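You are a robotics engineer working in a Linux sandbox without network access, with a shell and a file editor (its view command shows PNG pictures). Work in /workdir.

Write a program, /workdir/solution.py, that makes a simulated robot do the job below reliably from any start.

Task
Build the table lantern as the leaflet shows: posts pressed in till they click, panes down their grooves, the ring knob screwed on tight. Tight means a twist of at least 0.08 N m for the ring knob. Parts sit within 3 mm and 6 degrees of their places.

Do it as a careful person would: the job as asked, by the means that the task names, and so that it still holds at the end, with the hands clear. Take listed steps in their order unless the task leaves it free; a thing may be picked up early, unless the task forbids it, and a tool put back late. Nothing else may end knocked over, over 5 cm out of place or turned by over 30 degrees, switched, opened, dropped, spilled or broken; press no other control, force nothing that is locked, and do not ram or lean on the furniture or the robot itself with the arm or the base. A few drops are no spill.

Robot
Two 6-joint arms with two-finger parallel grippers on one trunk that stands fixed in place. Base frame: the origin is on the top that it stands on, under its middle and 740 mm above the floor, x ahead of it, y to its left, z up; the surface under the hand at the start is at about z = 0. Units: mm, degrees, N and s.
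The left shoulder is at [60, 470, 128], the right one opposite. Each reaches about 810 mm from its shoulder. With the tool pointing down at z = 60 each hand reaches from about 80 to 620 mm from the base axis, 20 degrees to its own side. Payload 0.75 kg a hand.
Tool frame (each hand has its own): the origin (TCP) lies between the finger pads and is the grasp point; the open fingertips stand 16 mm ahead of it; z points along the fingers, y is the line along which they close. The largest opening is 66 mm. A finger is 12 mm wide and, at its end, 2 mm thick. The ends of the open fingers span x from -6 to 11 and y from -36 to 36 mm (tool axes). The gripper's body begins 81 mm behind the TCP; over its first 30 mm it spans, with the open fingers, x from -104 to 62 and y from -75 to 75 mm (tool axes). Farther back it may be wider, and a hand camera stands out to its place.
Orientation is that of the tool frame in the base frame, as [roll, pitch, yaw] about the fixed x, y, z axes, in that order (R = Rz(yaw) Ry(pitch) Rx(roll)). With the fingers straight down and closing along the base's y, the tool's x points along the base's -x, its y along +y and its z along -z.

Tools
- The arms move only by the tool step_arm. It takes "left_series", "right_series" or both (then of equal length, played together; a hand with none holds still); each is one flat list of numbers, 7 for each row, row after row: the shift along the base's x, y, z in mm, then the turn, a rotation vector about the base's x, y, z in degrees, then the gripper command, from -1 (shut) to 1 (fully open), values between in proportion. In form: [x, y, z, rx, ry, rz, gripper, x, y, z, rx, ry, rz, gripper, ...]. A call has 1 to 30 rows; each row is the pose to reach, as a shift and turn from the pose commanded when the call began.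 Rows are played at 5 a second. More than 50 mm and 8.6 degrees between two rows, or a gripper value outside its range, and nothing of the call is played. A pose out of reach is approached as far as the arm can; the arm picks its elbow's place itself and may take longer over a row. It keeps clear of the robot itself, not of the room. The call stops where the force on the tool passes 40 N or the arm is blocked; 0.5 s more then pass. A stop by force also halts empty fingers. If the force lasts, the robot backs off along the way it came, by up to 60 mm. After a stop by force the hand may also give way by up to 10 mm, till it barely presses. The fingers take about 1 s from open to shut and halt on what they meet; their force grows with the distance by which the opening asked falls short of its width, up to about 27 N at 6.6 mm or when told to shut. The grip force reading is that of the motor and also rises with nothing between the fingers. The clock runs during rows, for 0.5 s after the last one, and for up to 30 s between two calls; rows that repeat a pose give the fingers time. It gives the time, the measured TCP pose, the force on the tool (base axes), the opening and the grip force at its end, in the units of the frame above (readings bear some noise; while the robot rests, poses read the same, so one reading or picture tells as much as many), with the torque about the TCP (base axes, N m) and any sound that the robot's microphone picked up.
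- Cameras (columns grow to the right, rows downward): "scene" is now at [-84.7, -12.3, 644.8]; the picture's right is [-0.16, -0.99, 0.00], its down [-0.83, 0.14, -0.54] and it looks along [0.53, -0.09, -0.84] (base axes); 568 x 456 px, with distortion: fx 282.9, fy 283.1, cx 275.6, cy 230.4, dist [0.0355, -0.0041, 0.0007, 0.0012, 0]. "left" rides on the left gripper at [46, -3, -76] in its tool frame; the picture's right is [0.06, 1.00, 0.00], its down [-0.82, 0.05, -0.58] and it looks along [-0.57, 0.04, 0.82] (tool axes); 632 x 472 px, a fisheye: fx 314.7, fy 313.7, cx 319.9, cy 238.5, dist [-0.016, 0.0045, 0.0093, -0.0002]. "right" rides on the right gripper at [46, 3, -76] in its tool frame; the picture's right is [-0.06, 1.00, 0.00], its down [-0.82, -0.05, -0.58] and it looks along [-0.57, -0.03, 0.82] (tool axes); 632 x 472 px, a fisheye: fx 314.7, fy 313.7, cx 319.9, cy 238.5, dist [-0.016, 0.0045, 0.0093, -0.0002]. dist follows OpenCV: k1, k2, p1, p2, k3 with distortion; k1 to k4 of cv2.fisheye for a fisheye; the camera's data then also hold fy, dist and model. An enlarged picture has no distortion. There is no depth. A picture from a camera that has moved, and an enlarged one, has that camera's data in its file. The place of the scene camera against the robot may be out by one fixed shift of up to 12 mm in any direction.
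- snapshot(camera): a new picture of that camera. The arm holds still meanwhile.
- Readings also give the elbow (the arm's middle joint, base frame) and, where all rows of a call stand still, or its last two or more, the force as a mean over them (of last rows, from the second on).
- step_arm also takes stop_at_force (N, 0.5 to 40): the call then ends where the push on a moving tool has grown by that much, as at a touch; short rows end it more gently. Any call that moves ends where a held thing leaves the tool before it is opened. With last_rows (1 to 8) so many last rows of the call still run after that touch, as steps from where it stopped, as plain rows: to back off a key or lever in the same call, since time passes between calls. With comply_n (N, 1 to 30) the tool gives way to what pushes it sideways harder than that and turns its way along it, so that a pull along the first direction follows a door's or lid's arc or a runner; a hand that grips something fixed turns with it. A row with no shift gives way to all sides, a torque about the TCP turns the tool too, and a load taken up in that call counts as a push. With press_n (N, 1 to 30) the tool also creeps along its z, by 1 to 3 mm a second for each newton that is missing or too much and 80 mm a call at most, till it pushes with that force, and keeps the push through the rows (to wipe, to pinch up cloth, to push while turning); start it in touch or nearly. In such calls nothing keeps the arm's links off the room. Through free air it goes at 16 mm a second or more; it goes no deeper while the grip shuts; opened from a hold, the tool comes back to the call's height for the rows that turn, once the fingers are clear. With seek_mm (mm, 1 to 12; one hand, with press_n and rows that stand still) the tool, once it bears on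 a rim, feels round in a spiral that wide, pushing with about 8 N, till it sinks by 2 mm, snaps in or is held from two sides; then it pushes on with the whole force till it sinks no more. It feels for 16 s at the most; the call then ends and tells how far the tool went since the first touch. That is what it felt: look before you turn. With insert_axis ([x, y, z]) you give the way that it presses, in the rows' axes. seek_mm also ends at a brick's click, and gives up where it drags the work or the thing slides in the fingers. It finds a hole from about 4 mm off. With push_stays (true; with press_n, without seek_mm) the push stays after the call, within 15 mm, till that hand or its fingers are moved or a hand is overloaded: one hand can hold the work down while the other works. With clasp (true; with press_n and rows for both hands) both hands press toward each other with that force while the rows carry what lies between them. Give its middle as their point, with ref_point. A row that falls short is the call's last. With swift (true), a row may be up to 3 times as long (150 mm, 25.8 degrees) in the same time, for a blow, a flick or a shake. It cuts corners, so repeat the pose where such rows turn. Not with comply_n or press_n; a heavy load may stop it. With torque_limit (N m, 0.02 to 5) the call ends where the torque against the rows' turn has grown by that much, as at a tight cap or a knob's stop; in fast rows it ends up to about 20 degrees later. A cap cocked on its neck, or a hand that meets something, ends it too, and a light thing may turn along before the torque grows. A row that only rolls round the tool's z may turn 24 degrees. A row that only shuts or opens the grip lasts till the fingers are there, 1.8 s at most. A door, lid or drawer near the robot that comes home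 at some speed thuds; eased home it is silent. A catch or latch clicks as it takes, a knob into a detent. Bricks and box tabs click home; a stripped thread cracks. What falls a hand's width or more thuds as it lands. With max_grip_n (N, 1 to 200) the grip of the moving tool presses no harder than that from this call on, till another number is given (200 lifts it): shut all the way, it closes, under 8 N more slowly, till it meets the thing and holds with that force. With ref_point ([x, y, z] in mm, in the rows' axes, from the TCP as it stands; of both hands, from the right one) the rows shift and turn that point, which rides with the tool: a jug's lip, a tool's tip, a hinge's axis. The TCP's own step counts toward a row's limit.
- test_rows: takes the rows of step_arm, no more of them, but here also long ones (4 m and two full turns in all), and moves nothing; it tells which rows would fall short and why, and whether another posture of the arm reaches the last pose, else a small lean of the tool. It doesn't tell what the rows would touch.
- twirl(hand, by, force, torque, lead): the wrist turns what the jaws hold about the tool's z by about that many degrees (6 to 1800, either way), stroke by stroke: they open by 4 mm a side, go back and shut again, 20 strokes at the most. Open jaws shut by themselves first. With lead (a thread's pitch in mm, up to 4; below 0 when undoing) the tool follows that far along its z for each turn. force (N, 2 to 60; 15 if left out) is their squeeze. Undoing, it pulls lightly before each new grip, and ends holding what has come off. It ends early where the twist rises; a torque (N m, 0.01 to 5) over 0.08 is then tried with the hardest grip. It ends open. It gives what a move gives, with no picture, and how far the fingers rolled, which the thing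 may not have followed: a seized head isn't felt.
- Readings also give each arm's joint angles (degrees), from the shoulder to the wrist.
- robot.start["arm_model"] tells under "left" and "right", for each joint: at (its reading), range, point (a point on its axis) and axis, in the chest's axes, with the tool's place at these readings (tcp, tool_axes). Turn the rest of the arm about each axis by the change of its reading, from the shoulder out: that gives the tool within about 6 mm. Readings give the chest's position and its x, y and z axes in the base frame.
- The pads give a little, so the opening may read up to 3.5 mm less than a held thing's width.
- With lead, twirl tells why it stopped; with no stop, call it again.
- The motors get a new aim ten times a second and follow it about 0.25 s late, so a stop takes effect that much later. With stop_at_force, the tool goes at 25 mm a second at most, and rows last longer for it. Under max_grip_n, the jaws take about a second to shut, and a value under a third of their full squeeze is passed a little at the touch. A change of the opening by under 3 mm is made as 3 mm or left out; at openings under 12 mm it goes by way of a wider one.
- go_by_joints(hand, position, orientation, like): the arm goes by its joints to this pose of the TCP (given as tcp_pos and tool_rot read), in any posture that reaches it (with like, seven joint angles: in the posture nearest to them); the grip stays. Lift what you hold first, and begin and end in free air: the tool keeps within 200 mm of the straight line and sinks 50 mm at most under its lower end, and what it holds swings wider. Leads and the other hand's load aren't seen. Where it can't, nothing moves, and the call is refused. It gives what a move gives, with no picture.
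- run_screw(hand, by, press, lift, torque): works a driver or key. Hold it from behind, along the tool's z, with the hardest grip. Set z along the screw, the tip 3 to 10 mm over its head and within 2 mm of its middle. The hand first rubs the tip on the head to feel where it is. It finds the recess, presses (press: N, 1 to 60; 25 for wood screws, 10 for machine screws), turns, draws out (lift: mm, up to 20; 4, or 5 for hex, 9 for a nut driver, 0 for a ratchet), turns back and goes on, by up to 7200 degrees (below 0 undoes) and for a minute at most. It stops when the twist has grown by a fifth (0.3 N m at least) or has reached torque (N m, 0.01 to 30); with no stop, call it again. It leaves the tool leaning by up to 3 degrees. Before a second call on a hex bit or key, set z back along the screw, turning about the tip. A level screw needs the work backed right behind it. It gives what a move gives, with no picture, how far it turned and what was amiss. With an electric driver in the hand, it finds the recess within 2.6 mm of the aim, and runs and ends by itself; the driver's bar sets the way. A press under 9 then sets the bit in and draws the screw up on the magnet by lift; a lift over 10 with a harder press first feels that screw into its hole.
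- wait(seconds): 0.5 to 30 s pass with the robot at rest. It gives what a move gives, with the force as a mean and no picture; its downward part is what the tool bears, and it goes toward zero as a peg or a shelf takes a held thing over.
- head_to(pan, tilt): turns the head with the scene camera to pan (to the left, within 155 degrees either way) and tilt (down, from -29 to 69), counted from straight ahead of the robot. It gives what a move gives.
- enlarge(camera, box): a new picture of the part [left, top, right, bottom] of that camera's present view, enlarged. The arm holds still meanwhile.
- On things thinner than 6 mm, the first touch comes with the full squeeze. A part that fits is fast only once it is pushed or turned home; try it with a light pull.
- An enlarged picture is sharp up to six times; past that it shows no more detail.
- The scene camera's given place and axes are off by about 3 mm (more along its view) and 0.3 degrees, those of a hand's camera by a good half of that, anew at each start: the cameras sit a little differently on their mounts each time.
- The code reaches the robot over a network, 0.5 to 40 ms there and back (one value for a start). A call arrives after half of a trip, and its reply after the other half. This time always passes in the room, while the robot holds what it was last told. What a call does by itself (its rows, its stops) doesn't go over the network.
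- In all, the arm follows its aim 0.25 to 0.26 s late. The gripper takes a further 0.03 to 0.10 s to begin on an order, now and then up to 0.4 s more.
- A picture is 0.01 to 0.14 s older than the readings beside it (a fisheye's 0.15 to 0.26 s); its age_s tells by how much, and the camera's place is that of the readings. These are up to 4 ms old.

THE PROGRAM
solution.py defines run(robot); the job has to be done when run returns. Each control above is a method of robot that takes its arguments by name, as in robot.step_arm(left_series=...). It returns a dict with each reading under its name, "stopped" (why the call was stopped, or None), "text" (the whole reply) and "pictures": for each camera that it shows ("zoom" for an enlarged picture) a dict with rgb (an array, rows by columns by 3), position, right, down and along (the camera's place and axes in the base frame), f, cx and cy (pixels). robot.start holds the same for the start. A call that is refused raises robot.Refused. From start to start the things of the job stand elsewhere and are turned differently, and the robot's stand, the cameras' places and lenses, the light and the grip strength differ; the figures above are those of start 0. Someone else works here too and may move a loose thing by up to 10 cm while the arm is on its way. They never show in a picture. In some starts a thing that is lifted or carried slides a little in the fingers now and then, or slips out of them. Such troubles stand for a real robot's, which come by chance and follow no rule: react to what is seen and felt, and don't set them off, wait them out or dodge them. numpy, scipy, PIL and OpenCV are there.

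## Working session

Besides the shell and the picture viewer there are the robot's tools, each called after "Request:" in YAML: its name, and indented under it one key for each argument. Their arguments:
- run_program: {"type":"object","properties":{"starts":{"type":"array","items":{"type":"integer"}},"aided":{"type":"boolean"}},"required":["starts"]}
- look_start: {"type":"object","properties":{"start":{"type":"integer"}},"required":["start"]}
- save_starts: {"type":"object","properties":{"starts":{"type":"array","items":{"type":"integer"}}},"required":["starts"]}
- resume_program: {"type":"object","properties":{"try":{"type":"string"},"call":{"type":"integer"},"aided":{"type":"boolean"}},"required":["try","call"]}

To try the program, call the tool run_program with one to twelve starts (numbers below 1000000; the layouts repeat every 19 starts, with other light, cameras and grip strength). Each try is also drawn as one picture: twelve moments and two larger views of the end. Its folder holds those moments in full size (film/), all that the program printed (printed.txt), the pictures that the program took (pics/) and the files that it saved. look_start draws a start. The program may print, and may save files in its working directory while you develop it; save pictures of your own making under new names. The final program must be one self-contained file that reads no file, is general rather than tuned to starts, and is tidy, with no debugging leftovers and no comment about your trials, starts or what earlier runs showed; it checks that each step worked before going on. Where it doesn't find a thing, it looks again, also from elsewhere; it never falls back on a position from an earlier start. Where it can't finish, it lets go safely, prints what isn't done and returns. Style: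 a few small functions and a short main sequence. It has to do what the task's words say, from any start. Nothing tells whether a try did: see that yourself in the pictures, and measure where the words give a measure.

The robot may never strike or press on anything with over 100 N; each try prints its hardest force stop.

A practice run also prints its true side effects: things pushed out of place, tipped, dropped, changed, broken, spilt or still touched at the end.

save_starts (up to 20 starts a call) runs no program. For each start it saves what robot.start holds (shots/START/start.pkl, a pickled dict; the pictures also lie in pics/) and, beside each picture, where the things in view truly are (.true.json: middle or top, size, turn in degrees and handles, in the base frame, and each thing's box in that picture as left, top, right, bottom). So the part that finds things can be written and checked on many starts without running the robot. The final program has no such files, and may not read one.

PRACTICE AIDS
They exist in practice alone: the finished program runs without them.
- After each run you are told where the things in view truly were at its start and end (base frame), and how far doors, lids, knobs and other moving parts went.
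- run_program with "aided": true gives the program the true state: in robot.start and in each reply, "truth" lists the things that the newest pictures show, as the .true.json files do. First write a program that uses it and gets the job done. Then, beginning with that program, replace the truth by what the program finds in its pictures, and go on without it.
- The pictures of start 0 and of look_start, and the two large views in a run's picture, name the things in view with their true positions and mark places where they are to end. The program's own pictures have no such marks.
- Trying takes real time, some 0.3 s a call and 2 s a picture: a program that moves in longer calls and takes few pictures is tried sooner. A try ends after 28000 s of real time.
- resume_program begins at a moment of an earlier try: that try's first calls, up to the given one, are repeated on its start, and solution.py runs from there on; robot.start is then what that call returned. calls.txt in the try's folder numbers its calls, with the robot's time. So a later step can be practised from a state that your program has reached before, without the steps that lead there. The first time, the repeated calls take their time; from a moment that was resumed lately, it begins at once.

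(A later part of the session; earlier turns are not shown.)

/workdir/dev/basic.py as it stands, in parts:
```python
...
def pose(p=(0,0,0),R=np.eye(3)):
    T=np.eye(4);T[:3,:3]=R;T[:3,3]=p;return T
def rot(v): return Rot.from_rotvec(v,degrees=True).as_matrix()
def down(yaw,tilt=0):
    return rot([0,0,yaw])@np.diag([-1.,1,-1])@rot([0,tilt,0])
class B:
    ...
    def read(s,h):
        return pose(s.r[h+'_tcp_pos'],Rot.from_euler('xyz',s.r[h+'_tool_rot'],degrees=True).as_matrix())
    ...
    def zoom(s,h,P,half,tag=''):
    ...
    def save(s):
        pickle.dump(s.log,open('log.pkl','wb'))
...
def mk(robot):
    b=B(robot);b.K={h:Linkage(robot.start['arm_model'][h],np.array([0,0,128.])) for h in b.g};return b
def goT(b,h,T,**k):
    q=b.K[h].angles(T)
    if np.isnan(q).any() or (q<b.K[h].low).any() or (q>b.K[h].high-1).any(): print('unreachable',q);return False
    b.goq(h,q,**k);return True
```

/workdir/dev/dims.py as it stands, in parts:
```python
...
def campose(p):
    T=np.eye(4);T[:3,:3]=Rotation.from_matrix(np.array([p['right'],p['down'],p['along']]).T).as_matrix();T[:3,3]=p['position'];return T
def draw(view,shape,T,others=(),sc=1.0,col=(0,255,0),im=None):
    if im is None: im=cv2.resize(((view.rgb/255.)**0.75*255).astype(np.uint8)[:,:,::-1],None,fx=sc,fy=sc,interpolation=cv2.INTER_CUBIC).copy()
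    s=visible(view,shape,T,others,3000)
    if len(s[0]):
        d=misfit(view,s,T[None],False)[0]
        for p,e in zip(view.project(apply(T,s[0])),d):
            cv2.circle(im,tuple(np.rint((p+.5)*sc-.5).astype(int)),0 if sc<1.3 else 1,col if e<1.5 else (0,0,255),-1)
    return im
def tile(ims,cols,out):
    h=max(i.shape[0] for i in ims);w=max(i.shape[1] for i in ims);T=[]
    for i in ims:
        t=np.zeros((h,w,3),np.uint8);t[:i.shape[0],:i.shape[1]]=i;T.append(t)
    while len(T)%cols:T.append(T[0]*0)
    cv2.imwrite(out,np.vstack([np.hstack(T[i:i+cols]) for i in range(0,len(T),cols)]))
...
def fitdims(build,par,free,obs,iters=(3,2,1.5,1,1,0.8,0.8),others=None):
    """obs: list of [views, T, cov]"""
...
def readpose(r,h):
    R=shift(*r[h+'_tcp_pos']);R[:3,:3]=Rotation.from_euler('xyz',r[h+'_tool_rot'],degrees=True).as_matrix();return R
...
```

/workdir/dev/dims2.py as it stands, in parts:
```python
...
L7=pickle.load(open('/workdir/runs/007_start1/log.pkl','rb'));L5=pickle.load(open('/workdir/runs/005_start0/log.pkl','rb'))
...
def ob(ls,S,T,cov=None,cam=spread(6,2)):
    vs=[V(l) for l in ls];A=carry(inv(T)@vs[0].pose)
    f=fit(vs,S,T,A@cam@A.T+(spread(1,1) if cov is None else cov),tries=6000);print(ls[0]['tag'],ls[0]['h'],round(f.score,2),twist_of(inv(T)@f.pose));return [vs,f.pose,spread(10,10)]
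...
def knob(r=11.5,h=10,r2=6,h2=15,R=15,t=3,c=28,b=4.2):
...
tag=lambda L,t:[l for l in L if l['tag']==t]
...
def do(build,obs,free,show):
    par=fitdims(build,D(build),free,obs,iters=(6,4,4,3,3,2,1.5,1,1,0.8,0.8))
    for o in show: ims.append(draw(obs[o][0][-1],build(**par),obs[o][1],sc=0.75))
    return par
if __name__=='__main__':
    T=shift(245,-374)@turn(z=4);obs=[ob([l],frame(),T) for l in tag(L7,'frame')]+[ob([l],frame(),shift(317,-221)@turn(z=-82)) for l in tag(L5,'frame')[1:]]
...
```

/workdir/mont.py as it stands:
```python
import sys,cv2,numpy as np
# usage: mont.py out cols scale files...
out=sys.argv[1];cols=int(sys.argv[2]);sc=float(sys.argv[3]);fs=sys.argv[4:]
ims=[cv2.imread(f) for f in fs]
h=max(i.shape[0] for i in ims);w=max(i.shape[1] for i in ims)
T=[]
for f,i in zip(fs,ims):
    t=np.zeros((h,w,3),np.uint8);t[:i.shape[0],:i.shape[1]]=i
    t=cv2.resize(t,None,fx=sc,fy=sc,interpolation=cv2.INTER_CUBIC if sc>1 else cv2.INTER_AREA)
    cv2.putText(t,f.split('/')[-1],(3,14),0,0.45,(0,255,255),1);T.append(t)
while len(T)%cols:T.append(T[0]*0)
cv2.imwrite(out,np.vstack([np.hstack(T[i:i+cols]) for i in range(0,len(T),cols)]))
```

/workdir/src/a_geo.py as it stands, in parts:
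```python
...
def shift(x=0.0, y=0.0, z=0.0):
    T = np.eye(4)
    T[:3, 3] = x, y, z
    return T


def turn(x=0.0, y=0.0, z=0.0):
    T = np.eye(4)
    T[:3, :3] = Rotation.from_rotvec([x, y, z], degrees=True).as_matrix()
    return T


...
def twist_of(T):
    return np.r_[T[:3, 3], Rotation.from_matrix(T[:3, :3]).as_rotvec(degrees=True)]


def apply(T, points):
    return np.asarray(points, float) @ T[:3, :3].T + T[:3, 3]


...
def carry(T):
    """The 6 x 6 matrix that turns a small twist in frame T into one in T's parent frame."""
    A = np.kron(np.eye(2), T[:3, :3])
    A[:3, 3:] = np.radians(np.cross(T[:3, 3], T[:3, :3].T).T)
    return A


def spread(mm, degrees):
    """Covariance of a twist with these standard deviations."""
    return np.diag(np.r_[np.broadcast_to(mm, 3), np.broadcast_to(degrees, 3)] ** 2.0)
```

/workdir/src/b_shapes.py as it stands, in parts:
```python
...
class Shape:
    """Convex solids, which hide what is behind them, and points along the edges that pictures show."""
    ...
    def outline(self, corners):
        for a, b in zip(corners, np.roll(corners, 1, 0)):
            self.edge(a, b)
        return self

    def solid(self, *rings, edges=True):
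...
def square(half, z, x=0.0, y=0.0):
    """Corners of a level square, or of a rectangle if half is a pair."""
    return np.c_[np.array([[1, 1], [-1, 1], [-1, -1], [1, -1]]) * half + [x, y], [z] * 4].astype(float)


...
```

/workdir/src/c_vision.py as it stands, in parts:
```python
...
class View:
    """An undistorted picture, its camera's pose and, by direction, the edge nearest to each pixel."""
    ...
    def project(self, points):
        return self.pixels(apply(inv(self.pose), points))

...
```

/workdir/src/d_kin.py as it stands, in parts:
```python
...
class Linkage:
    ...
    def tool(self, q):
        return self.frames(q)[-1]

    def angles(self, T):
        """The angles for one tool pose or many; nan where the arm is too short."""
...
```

View /tmp/m.png

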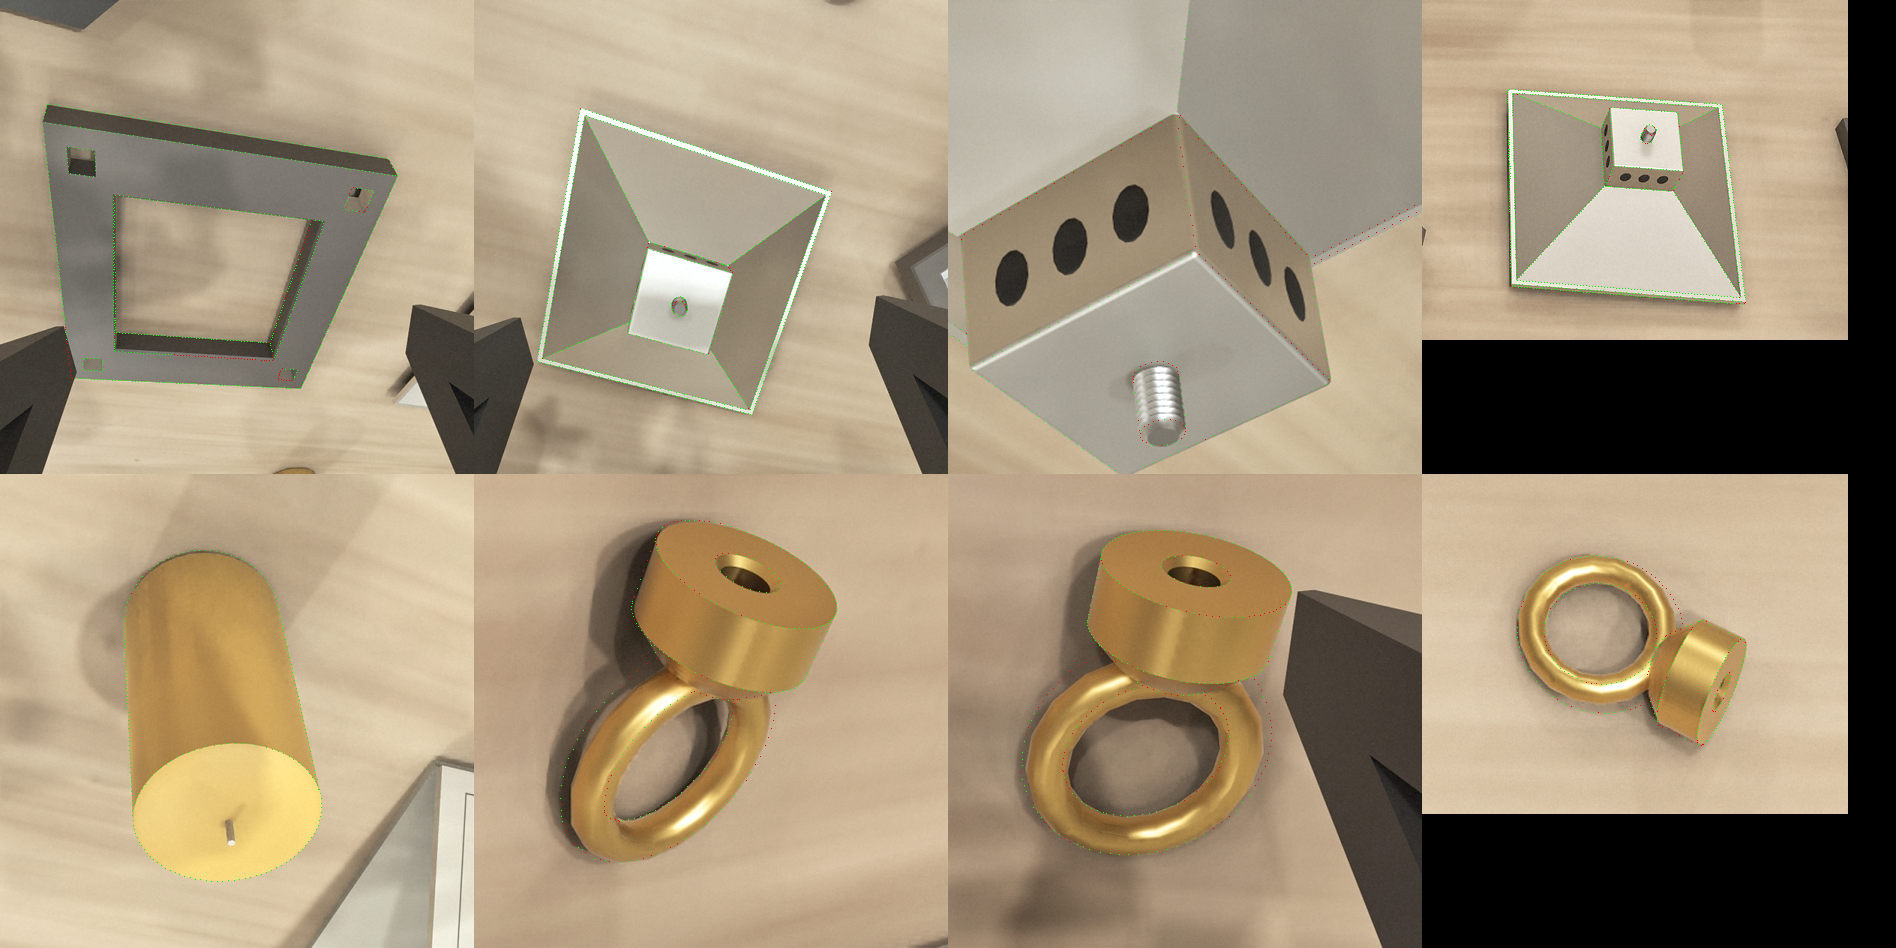

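```bash
cd /workdir; cat > /tmp/a.py <<'E'
s=open('/workdir/dev/dims2.py').read();exec(s[:s.index("if __name__")])
kp=lambda x,y,yaw:shift(x,y,8)@turn(z=yaw)@turn(x=105)@shift(z=-23)
def knob2(h=9,r2=6,h2=14.5,R=14,t=3,c=29,b=4.4): return knob(12,h,r2,h2,R,t,c,b)
obs=[ob([l],knob2(),kp(462,-111,93),spread(1,3)) for l in tag(L5,'knob')]+[ob([l],knob2(),kp(107,-148,148),spread(1,3)) for l in tag(L7,'knob')]
do(knob2,obs,['h','r2','h2','R','t','c','b'],[2]);print([np.degrees(np.arccos(o[1][2,2])) for o in obs])
def post(L=116,g=2.2,f=8,gt=4,k=4,ch=3,kt=2.2,top=124):
    S=Shape()
    for a in (0,90,180,270):
        sq=lambda lo,z:square((8-lo)/2,z,(8+lo)/2,(8+lo)/2)
        S.add(Shape().solid(sq(g,0),sq(g,L-f),sq(gt,L)),turn(z=a))
    return S.solid(square(k,-13),square(k,top-ch),square(kt,top))
def postboard(a=100,b=35,t=21,ch=0.7): return Shape().solid(square([a,b],0),square([a,b],t-ch),square([a-ch,b-ch],t))
def rack(L=116,g=2.2,f=8,gt=4,k=4,ch=3,kt=2.2,top=124,t=21,sp=50,a=100,b=35,bc=0.7):
    S=postboard(a,b,t,bc);P=post(L,g,f,gt,k,ch,kt,top)
    for i in range(4):S.add(P,shift((i-1.5)*sp,0,t))
    return S
T1=shift(136,302)@turn(z=-113);T0=shift(234,238)@turn(z=-111)
p7=tag(L7,'post');obs=[ob([l],rack(),T1) for l in p7]+[ob([l],rack(),T0) for l in tag(L5,'post')+tag(L5,'posttop')[:1]]
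do(rack,obs,['L','g','f','gt','k','ch','kt','top','a','b','bc'],[0,1,2,4])
def pane(w=45.5,h=114,a=4,lw=2.5,ta=4,py=0):
    S=Shape().solid(square([w,1.5],0),square([w,1.5],h));S.solids=[]
    for i,j in ((a,ta),(a+lw,ta+lw)): S.outline(np.array([[w-i,py,j],[w-i,py,h-j],[i-w,py,h-j],[i-w,py,j]]))
    return S
def prack(w=45.5,h=114,a=4,lw=2.5,ta=4,py=0,t=25,A=100,B=60,bc=0.7,sl=47,sw=2.5,lean=0.):
    S=postboard(A,B,t,bc);P=pane(w,h,a,lw,ta,py)
    for i in range(4):
        S.add(P,shift((i-1.5)*50,0,t)@turn(y=lean)@turn(z=90)@shift(z=-18));S.outline(square([sw,sl],t,(i-1.5)*50))
    return S
T1=shift(310,255)@turn(z=-97);T0=shift(422,222)@turn(z=-92)
obs=[ob([l],prack(lean=-2),T1) for l in tag(L7,'pane')]+[ob([l],prack(lean=-2),T0) for l in tag(L5,'pane')]
prack.__defaults__=prack.__defaults__[:-1]+(-2.,)
do(prack,obs,['w','h','a','lw','ta','py','bc','sl','sw','lean'],[0,2,3])
tile(ims,4,'/tmp/m.png')
E
cp /tmp/a.py dev/dims3.py; time python3 /tmp/a.py
```

```text
knob right 0.88 [ 0.61 -1.58 -1.64  0.62 -0.61  0.42]
knob right 0.81 [-1.21 -1.4   1.6   1.09 -1.02 -0.08]
knob right 0.74 [-0.92 -0.73  1.49  0.38 -1.18 -0.57]
knob right 0.85 [-1.45 -2.77  0.17  1.2  -0.64  0.55]
knob right 0.73 [-18.15   0.13   2.13   0.17   1.31  -4.15]
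knob right 0.78 [-8.95  0.85 -0.01  0.2   2.97 -4.01]
knob scene 0.76 [ 0.52  3.55  4.73  0.5  -0.16  2.01]
{'h': '9.04+-0.01', 'r2': '6.68+-0.13', 'h2': '13.87+-0.07', 'R': '13.89+-0.01', 't': '2.95+-0.01', 'c': '29.00+-0.03', 'b': '4.39+-0.01'} [0.87 0.84 0.8  0.88 0.79 0.81 0.77]
[np.float64(105.50801631838534), np.float64(106.02698540162677), np.float64(105.29506890602819), np.float64(106.14058572423086), np.float64(105.15191121304291), np.float64(105.22339954819584), np.float64(105.46835585009357)]
post left 0.53 [2.91 5.91 1.53 1.59 0.1  1.37]
post left 0.58 [ 4.61  5.16  0.24  1.32 -0.44  1.3 ]
post left 0.79 [ 3.7   5.09  1.24  1.16 -0.39  1.45]
post left 0.82 [ 1.88  6.36 -0.85  1.71  0.5   1.42]
post scene 0.78 [-5.36  1.22 -0.26  0.13 -0.06  0.33]
post left 0.69 [-19.06  -4.43   2.86  -2.7    2.1   -1.52]
post scene 0.82 [ 2.89  2.56  0.01 -0.03  0.26 -0.22]
posttop left 0.64 [-23.97  -2.54  -2.61  -2.09   3.07  -0.94]
{'L': '116.22+-0.16', 'g': '2.04+-0.01', 'f': '5.09+-0.07', 'gt': '3.86+-0.01', 'k': '4.01+-0.01', 'ch': '1.84+-0.04', 'kt': '2.21+-0.01', 'top': '125.24+-0.16', 'a': '100.17+-0.06', 'b': '35.05+-0.03', 'bc': '0.03+-0.07'} [0.91 0.94 0.9  0.86 0.81 0.74 0.88 0.93]
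pane left 0.36 [ 4.58  4.23 -0.81  1.72  0.23  0.28]
pane left 0.48 [1.6  4.61 0.57 1.49 0.36 0.87]
pane left 0.37 [-4.4   4.93 -0.36  0.44  1.04  0.85]
pane scene 0.51 [-5.35  3.2  -1.    0.41 -0.02 -0.29]
pane left 0.53 [-19.69  -1.68  -2.56  -1.8    2.79  -0.17]
pane left 0.58 [-15.29  -2.91   3.61  -1.87   3.04   0.27]
pane scene 0.57 [ 2.71  1.85 -0.3   0.3   0.27  0.42]
{'w': '45.39+-0.03', 'h': '110.38+-0.08', 'a': '5.97+-0.03', 'lw': '0.02+-0.17', 'ta': '0.09+-0.12', 'py': '-1.54+-0.03', 'bc': '0.01+-0.02', 'sl': '46.65+-0.11', 'sw': '2.22+-0.02', 'lean': '-1.71+-0.04'} [0.51 0.57 0.5  0.66 0.61 0.7  0.68]
real	0m37.826s
user	0m41.892s
sys	0m1.151s
```

View /tmp/m.png

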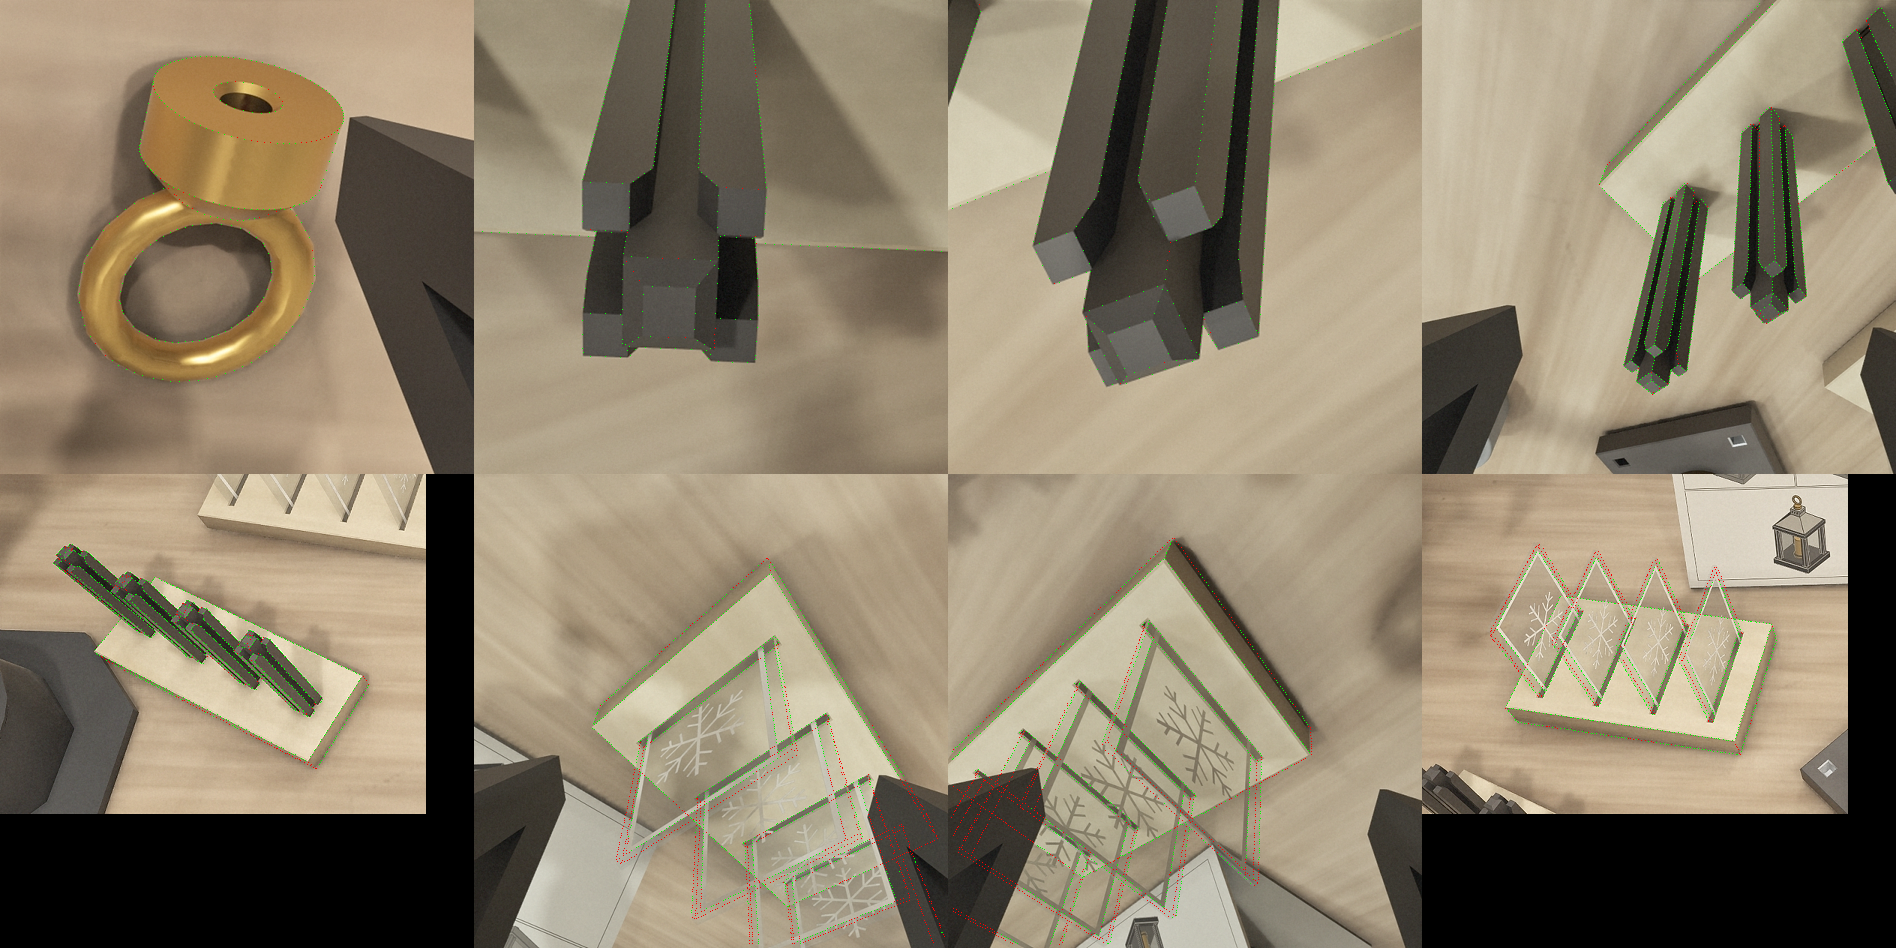

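```bash
cd /workdir; cat > /tmp/a.py <<'E'
s=open('/workdir/dev/dims2.py').read();exec(s[:s.index("if __name__")])
def board():
    S=Shape().solid(square([100,60],0),square([100,60],25))
    for i in range(4): S.outline(square([2.25,46.6],25,(i-1.5)*50))
    return S
T1=shift(310,255)@turn(z=-97);T0=shift(422,222)@turn(z=-92)
ims=[]
for l,T,i in ((tag(L7,'pane')[0],T1,3),(tag(L7,'pane')[2],T1,0),(tag(L7,'pane')[3],T1,0),(tag(L5,'pane')[1],T0,0)):
    vs,P,_=ob([l],board(),T)
    Q=P@shift((i-1.5)*50,0,25)@turn(y=-1.75)@turn(z=90)@shift(z=-18)
    x,z=np.meshgrid(np.arange(-55,55,.25),np.arange(125,0,-.25))
    px=vs[0].project(apply(Q,np.c_[x.ravel(),x.ravel()*0-1.5,z.ravel()])).astype(np.float32).reshape(*x.shape,2)
    im=cv2.remap(vs[0].rgb[:,:,::-1].copy(),px[...,0],px[...,1],cv2.INTER_CUBIC)
    im=cv2.normalize(im,None,-100,300,cv2.NORM_MINMAX) if 0 else im
    for k in range(-50,55,10): cv2.line(im,(int((k+55)*4),0),(int((k+55)*4),8),(0,0,255))
    for k in range(0,125,10): cv2.line(im,(0,int((125-k)*4)),(8,int((125-k)*4)),(0,0,255))
    ims.append(im)
tile(ims,4,'/tmp/m.png')
E
python3 /tmp/a.py
```

```text
pane left 0.7 [ 5.35  3.93  0.14  1.87 -0.25  0.38]
pane left 0.69 [-4.54  4.6  -0.56  0.19  0.77  0.85]
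pane scene 0.86 [-5.05  2.85 -0.86  0.06 -0.17 -0.37]
pane left 0.84 [-15.37  -2.91   3.02  -1.93   2.4    0.21]
```

View /tmp/m.png

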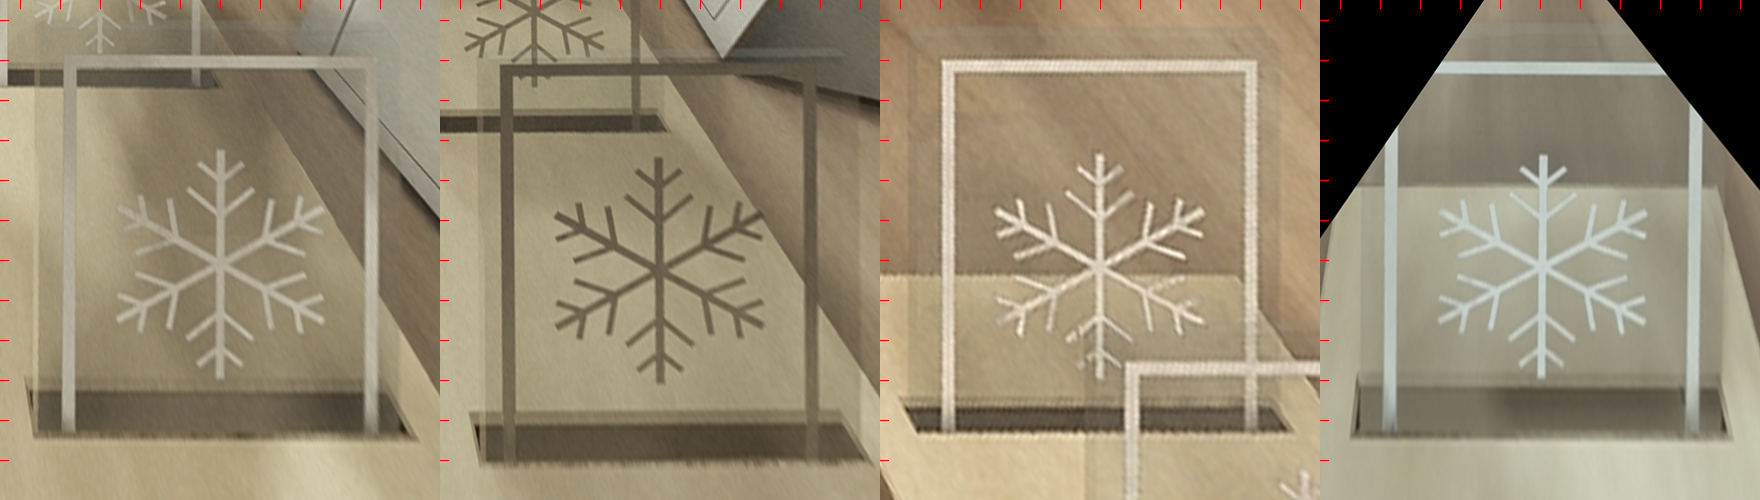

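```bash
cd /workdir; cat > solution.py <<'E'
import sys; sys.path.insert(0,'/workdir/dev')
from basic import *
def run(robot):
    b=mk(robot);K=b.K
    goT(b,'right',pose([260,-260,300],down(0)))
    goT(b,'left',pose([260,130,250],down(0)))
    R=rot([0,0,90])@down(0,-50)
    goT(b,'right',pose([260,-150,250],R),hold=5)
    for yaw in (0,-90,-180):
        goT(b,'left',pose([260,130,250],down(yaw)),hold=5)
        b.zoom('right',[260,130,330],150,f'side{yaw}');b.log[-1]['other']=b.read('left')
        b.zoom('right',[260,130,280],70,f'side{yaw}');b.log[-1]['other']=b.read('left')
    goT(b,'left',pose([260,130,250],down(0)),hold=5)
    for g in (1,0.3,-0.4,-0.85,-1):
        goT(b,'left',b.cmd['left'],g=g,hold=8)
        print(g,b.r['left_finger_gap'],b.r['left_grip_force'])
        b.zoom('left',b.read('left')[:3,3],55,f'own{g}')
    goT(b,'left',pose([260,130,250],down(0)),g=1,hold=5)
    goT(b,'right',pose([300,-420,280],down(0)))
    rng=np.random.default_rng(0);out=[];t0=time.time()
    h='left'
    goT(b,'left',pose([260,200,280],down(0)),g=1,hold=5)
    while len(out)<500:
        T=pose([rng.uniform(-30,330),rng.uniform(-60,460),rng.uniform(20,280)],down(rng.uniform(-180,180),rng.uniform(-45,45)))
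        q=K[h].angles(T)
        if np.isnan(q).any() or (q<K[h].low+2).any() or (q>K[h].high-2).any() or q[4]<15 or abs(q[3])>100: continue
        q0=K[h].angles(b.cmd[h]);C=b.cmd[h];rows=[]
        for i in range(1,11):
            X=K[h].tool(q0+(q-q0)*i/10);rows+=list(X[:3,3]-C[:3,3])+list(twist_of(X@inv(C))[3:])+[1]
        try: txt=robot.test_rows(left_series=[float(x) for x in rows])['text']
        except Exception as e: txt='refused '+str(e)
        out.append((q0,q,txt))
        if time.time()-t0>300: break
    print(len(out),time.time()-t0)
    pickle.dump(out,open('reach.pkl','wb'))
    b.save()
E
```

```text
(no output)
```

Request:
run_program:
  starts: [4]

```text
start 4: the program ran to its end; ended at 74 s after 517 calls; force stops 0; side effects: none; picture: runs/008_start4/film.png
truly, at the start (base frame, mm): cast lantern base middle [157.0, 11.0, 17.0], turned -2.0 degrees; snowflake pane middle [257.0, 394.0, 64.0], turned -3.0 degrees; snowflake pane middle [255.0, 344.0, 64.0], turned -3.0 degrees; snowflake pane middle [253.0, 294.0, 64.0], turned -3.0 degrees; snowflake pane middle [251.0, 244.0, 64.0], turned -3.0 degrees; beeswax candle middle [98.0, -161.0, 35.0], turned -22.0 degrees; top frame middle [253.0, -344.0, 6.0], turned 158.0 degrees; lantern roof middle [228.0, -175.0, 38.0], turned -99.0 degrees; corner post middle [70.0, 316.0, 76.0], turned -100.0 degrees; corner post middle [62.0, 266.0, 76.0], turned -100.0 degrees; corner post middle [53.0, 217.0, 76.0], turned -100.0 degrees; corner post middle [45.0, 168.0, 76.0], turned -100.0 degrees; ring knob middle [291.0, 91.0, 8.0], turned -7.0 degrees; lantern leaflet middle [450.0, -57.0, 133.0], turned -91.0 degrees; pane board middle [254.0, 317.0, 13.0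], turned -93.0 degrees; post board middle [58.0, 242.0, 11.0], turned -100.0 degrees
truly, at the end (base frame, mm): cast lantern base middle [157.0, 11.0, 17.0], turned -2.0 degrees; snowflake pane middle [257.0, 394.0, 64.0], turned -3.0 degrees; snowflake pane middle [255.0, 344.0, 64.0], turned -3.0 degrees; snowflake pane middle [253.0, 294.0, 64.0], turned -3.0 degrees; snowflake pane middle [251.0, 244.0, 64.0], turned -3.0 degrees; beeswax candle middle [98.0, -161.0, 35.0], turned -22.0 degrees; top frame middle [253.0, -344.0, 6.0], turned 158.0 degrees; lantern roof middle [228.0, -175.0, 38.0], turned -99.0 degrees; corner post middle [70.0, 316.0, 76.0], turned -100.0 degrees; corner post middle [62.0, 266.0, 76.0], turned -100.0 degrees; corner post middle [53.0, 217.0, 76.0], turned -100.0 degrees; corner post middle [45.0, 168.0, 76.0], turned -100.0 degrees; ring knob middle [291.0, 91.0, 8.0], turned -7.0 degrees; pane board middle [254.0, 317.0, 13.0], turned -93.0 degrees; post board middle [58.0, 242.0, 11.0], turned -100.0 degrees; lantern leaflet middle [450.0, -57.0, 133.0], turned -91.0 degrees
1 65.9 0.0
0.3 42.8 0.1
-0.4 20.2 0.0
-0.85 4.0 0.0
-1 0.0 25.7
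487 300.1450664997101
```

```bash
cd /workdir; d=$(ls -d runs/* | tail -1); echo $d; python3 mont.py /tmp/m.png 4 0.72 $(ls $d/pics/*zoom.png | sed -n '1p;2p;3p;4p;7p;9p;10p;11p')
```

```text
runs/008_start4
```

View /tmp/m.png

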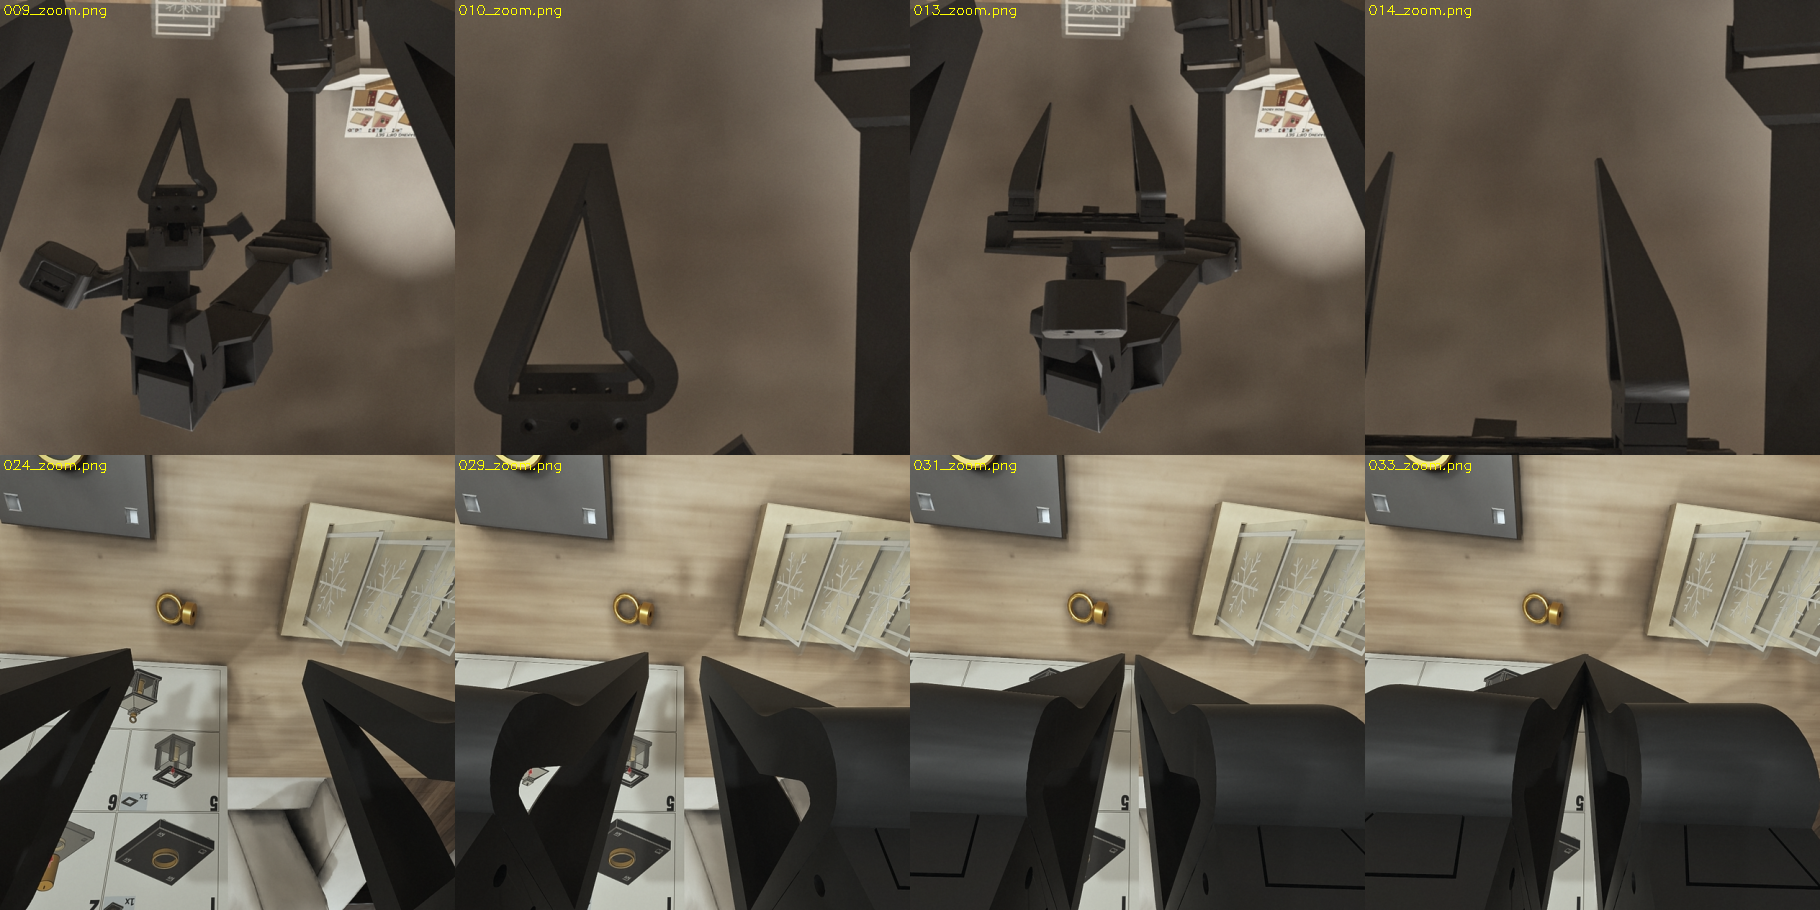

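```bash
cd /workdir; cat > /tmp/a.py <<'E'
exec(open('/workdir/dev/dims.py').read())
L=pickle.load(open('/workdir/runs/008_start4/log.pkl','rb'))
def rect(l,T,ax,val,r0,r1,res):
    v=View(l['pic'],campose(l['pic']))
    a,z=np.meshgrid(np.arange(*r0,res),np.arange(*r1,res))
    P=np.c_[a.ravel(),a.ravel()*0+val,z.ravel()] if ax=='y' else np.c_[a.ravel()*0+val,a.ravel(),z.ravel()]
    px=v.project(apply(T,P)).astype(np.float32).reshape(*a.shape,2)
    im=cv2.remap(((v.rgb[:,:,::-1]/255.)**.5*255).astype(np.uint8),px[...,0],px[...,1],cv2.INTER_CUBIC)
    st=20 if res>.3 else 10
    ov=im.copy()
    for k in range(r0[0],r0[1],st): cv2.line(ov,(int((k-r0[0])/res),0),(int((k-r0[0])/res),2000),(0,0,255) if k else (0,255,0))
    for k in range(r1[0],r1[1],st): cv2.line(ov,(0,int((k-r1[0])/res)),(2000,int((k-r1[0])/res)),(0,0,255) if k else (0,255,0))
    return cv2.addWeighted(im,.7,ov,.3,0)
ims=[rect(L[0],L[0]['other'],'y',0,(-160,100),(-260,40),.5),rect(L[2],L[2]['other'],'x',0,(-100,100),(-260,40),.5)]
l=L[6];ims+=[rect(l,readpose(l['r'],'left'),'y',s*33,(-40,40),(-70,30),.2) for s in (1,-1)]
tile(ims,4,'/tmp/m.png')
R=pickle.load(open('/workdir/runs/008_start4/reach.pkl','rb'))
import collections,re
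print(collections.Counter(tuple(sorted(set(re.findall(r'row \d+: ([a-z \']+)',t)))) or t[:30] for _,_,t in R))
print([t for _,_,t in R if 'short' in t][:2])
E
python3 /tmp/a.py
```

```text
Counter({("the arm would meet the robot's body",): 226, 'every row is in reach': 218, ('joint ',): 42, ('the arm is stretched',): 1})
["left hand would fall short: row 9, 10 (row 9: the arm would meet the robot's body; short by 31.0 mm and 21.0 degrees; no clear posture reaches the last pose from here; it does with the tool turned by [-2.0, 15.0, 0.0] degrees about the base axes)", "left hand would fall short: row 4, 5, 6, 7, 8, 9, 10 (row 4: the arm would meet the robot's body; short by 21.0 mm and 4.0 degrees; no clear posture reaches the last pose from here; it does with the tool turned by [-5.0, 14.0, -2.0] degrees about the base axes)"]
```

View /tmp/m.png

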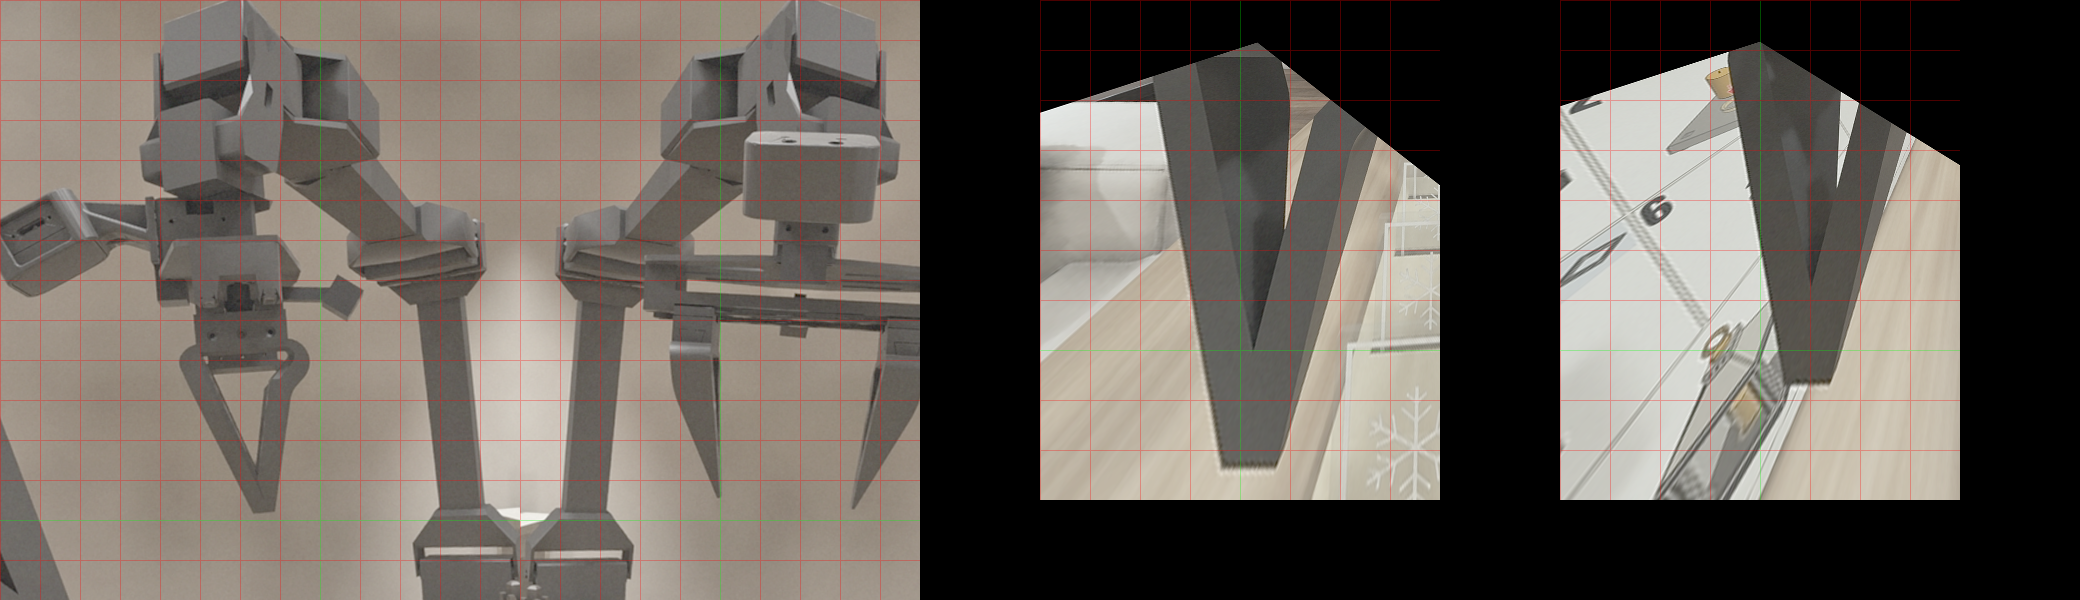

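```bash
cd /workdir; cat > /tmp/a.py <<'E'
exec(open('/workdir/dev/dims.py').read())
import inspect,re
def undist(p,f=420,cy=330):
    K=np.array([[p['f'],0,p['cx']],[0,p['fy'],p['cy']],[0,0,1]]);N=np.array([[f,0,316],[0,f,cy],[0,0,1.]])
    m=cv2.fisheye.initUndistortRectifyMap(K,np.array(p['dist']),np.eye(3),N,(632,632),cv2.CV_32FC1)
    return dict(p,rgb=cv2.remap(p['rgb'],*m,cv2.INTER_CUBIC),f=f,cx=316,cy=cy)
def fingers(x0=-4.,x1=7.,g=33.,t0=2.,x2=-14.,x3=21.,toe=3.,t1=16.,zt=16.,gap=66):
    S=Shape()
    for s in (1,-1):
        G=g+(gap-66)/2
        ring=lambda a,b,c,d,z:np.array([[x,s*y,z] for x in (a,b) for y in (c,d)])
        S.solid(ring(x0,x1,G,G+t0,zt),ring(x2,x3,G+toe,G+toe+t1,-30))
    k=S.points[:,2]>-28;S.points,S.along,S.faces,S.round=S.points[k],S.along[k],S.faces[k],S.round[k]
    return S
obs=[];M=[]
for s in range(19):
    st=pickle.load(open(f'/workdir/shots/{s}/start.pkl','rb'))
    for h in ('left','right'):
        p=undist(st['pictures'][h],cy=230);m=inv(readpose(st,h))@campose(p);v=View(p,m);M.append(twist_of(m))
        A=carry(m);cov=A@spread(1.7,0.2)@A.T
        obs.append([[v],fit([v],fingers(),np.eye(4),cov,tries=500).pose,cov])
print(np.array(M)[0::2].mean(0),np.array(M)[0::2].std(0),np.array(M)[1::2].mean(0))
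par={k:v.default for k,v in inspect.signature(fingers).parameters.items()}
for it in range(3):
    par=fitdims(fingers,par,['x0','x1','t0','x2','x3','toe','t1'],obs,iters=(4,3,2,1.5,1))
    tw=np.array([twist_of(o[1]) for o in obs]);print(tw[0::2].mean(0),tw[1::2].mean(0),tw.std(0))
    for o in obs:o[1]=fit(o[0],fingers(**par),np.eye(4),o[2],tries=500).pose
tile([draw(o[0][0],fingers(**par),o[1],sc=.8) for o in obs[3:6]],3,'/tmp/m.png')
E
cp /tmp/a.py dev/dims4.py; python3 /tmp/a.py | cut -c1-230 | grep -v '^ '
```

```text
[ 46.32  -2.6  -76.4  -28.06 -26.44  83.62] [0.79 0.56 0.14 0.06 0.06 0.05] [ 46.33   2.92 -75.52 -26.86 -28.54  90.19]
{'x0': '-2.83+-0.30', 'x1': '4.77+-0.26', 't0': '-0.40+-0.10', 'x2': '-12.28+-0.70', 'x3': '19.47+-0.26', 'toe': '1.24+-0.38', 't1': '1.91+-0.26'} [0.27 0.32 0.27 0.31 0.32 0.3  0.32 0.36 0.37 0.31 0.36 0.32 0.31 0.31 0.37 0.37 0.
[ 1.72 -0.79  5.84  0.13  0.22  0.15] [ 1.95 -0.13  6.24  0.19  0.39 -0.3 ] [1.58 1.51 1.77 0.51 0.37 0.28]
{'x0': '-3.23+-0.25', 'x1': '5.35+-0.25', 't0': '-0.00+-0.07', 'x2': '-12.97+-0.54', 'x3': '19.97+-0.25', 'toe': '1.20+-0.27', 't1': '0.01+-0.07'} [0.83 0.82 0.83 0.82 0.81 0.6  0.84 0.82 0.61 0.8  0.82 0.81 0.83 0.79 0.83 0.84 0.
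[ 2.43 -0.47  2.29 -0.13  0.42  0.17] [ 2.54  0.    2.62  0.14  0.39 -0.28] [1.5  1.32 1.99 0.32 0.38 0.29]
{'x0': '-3.85+-0.25', 'x1': '6.23+-0.25', 't0': '0.01+-0.07', 'x2': '-11.92+-0.54', 'x3': '20.91+-0.25', 'toe': '0.25+-0.27', 't1': '0.03+-0.09'} [0.8  0.94 0.93 0.91 0.93 0.92 0.95 0.93 0.94 0.88 0.93 0.93 0.92 0.93 0.97 0.95 0.8
[ 2.62 -0.55 -0.83 -0.18  0.29  0.14] [ 2.59 -0.13  0.24  0.37  0.38 -0.24] [1.45 1.31 1.71 0.37 0.35 0.26]
```

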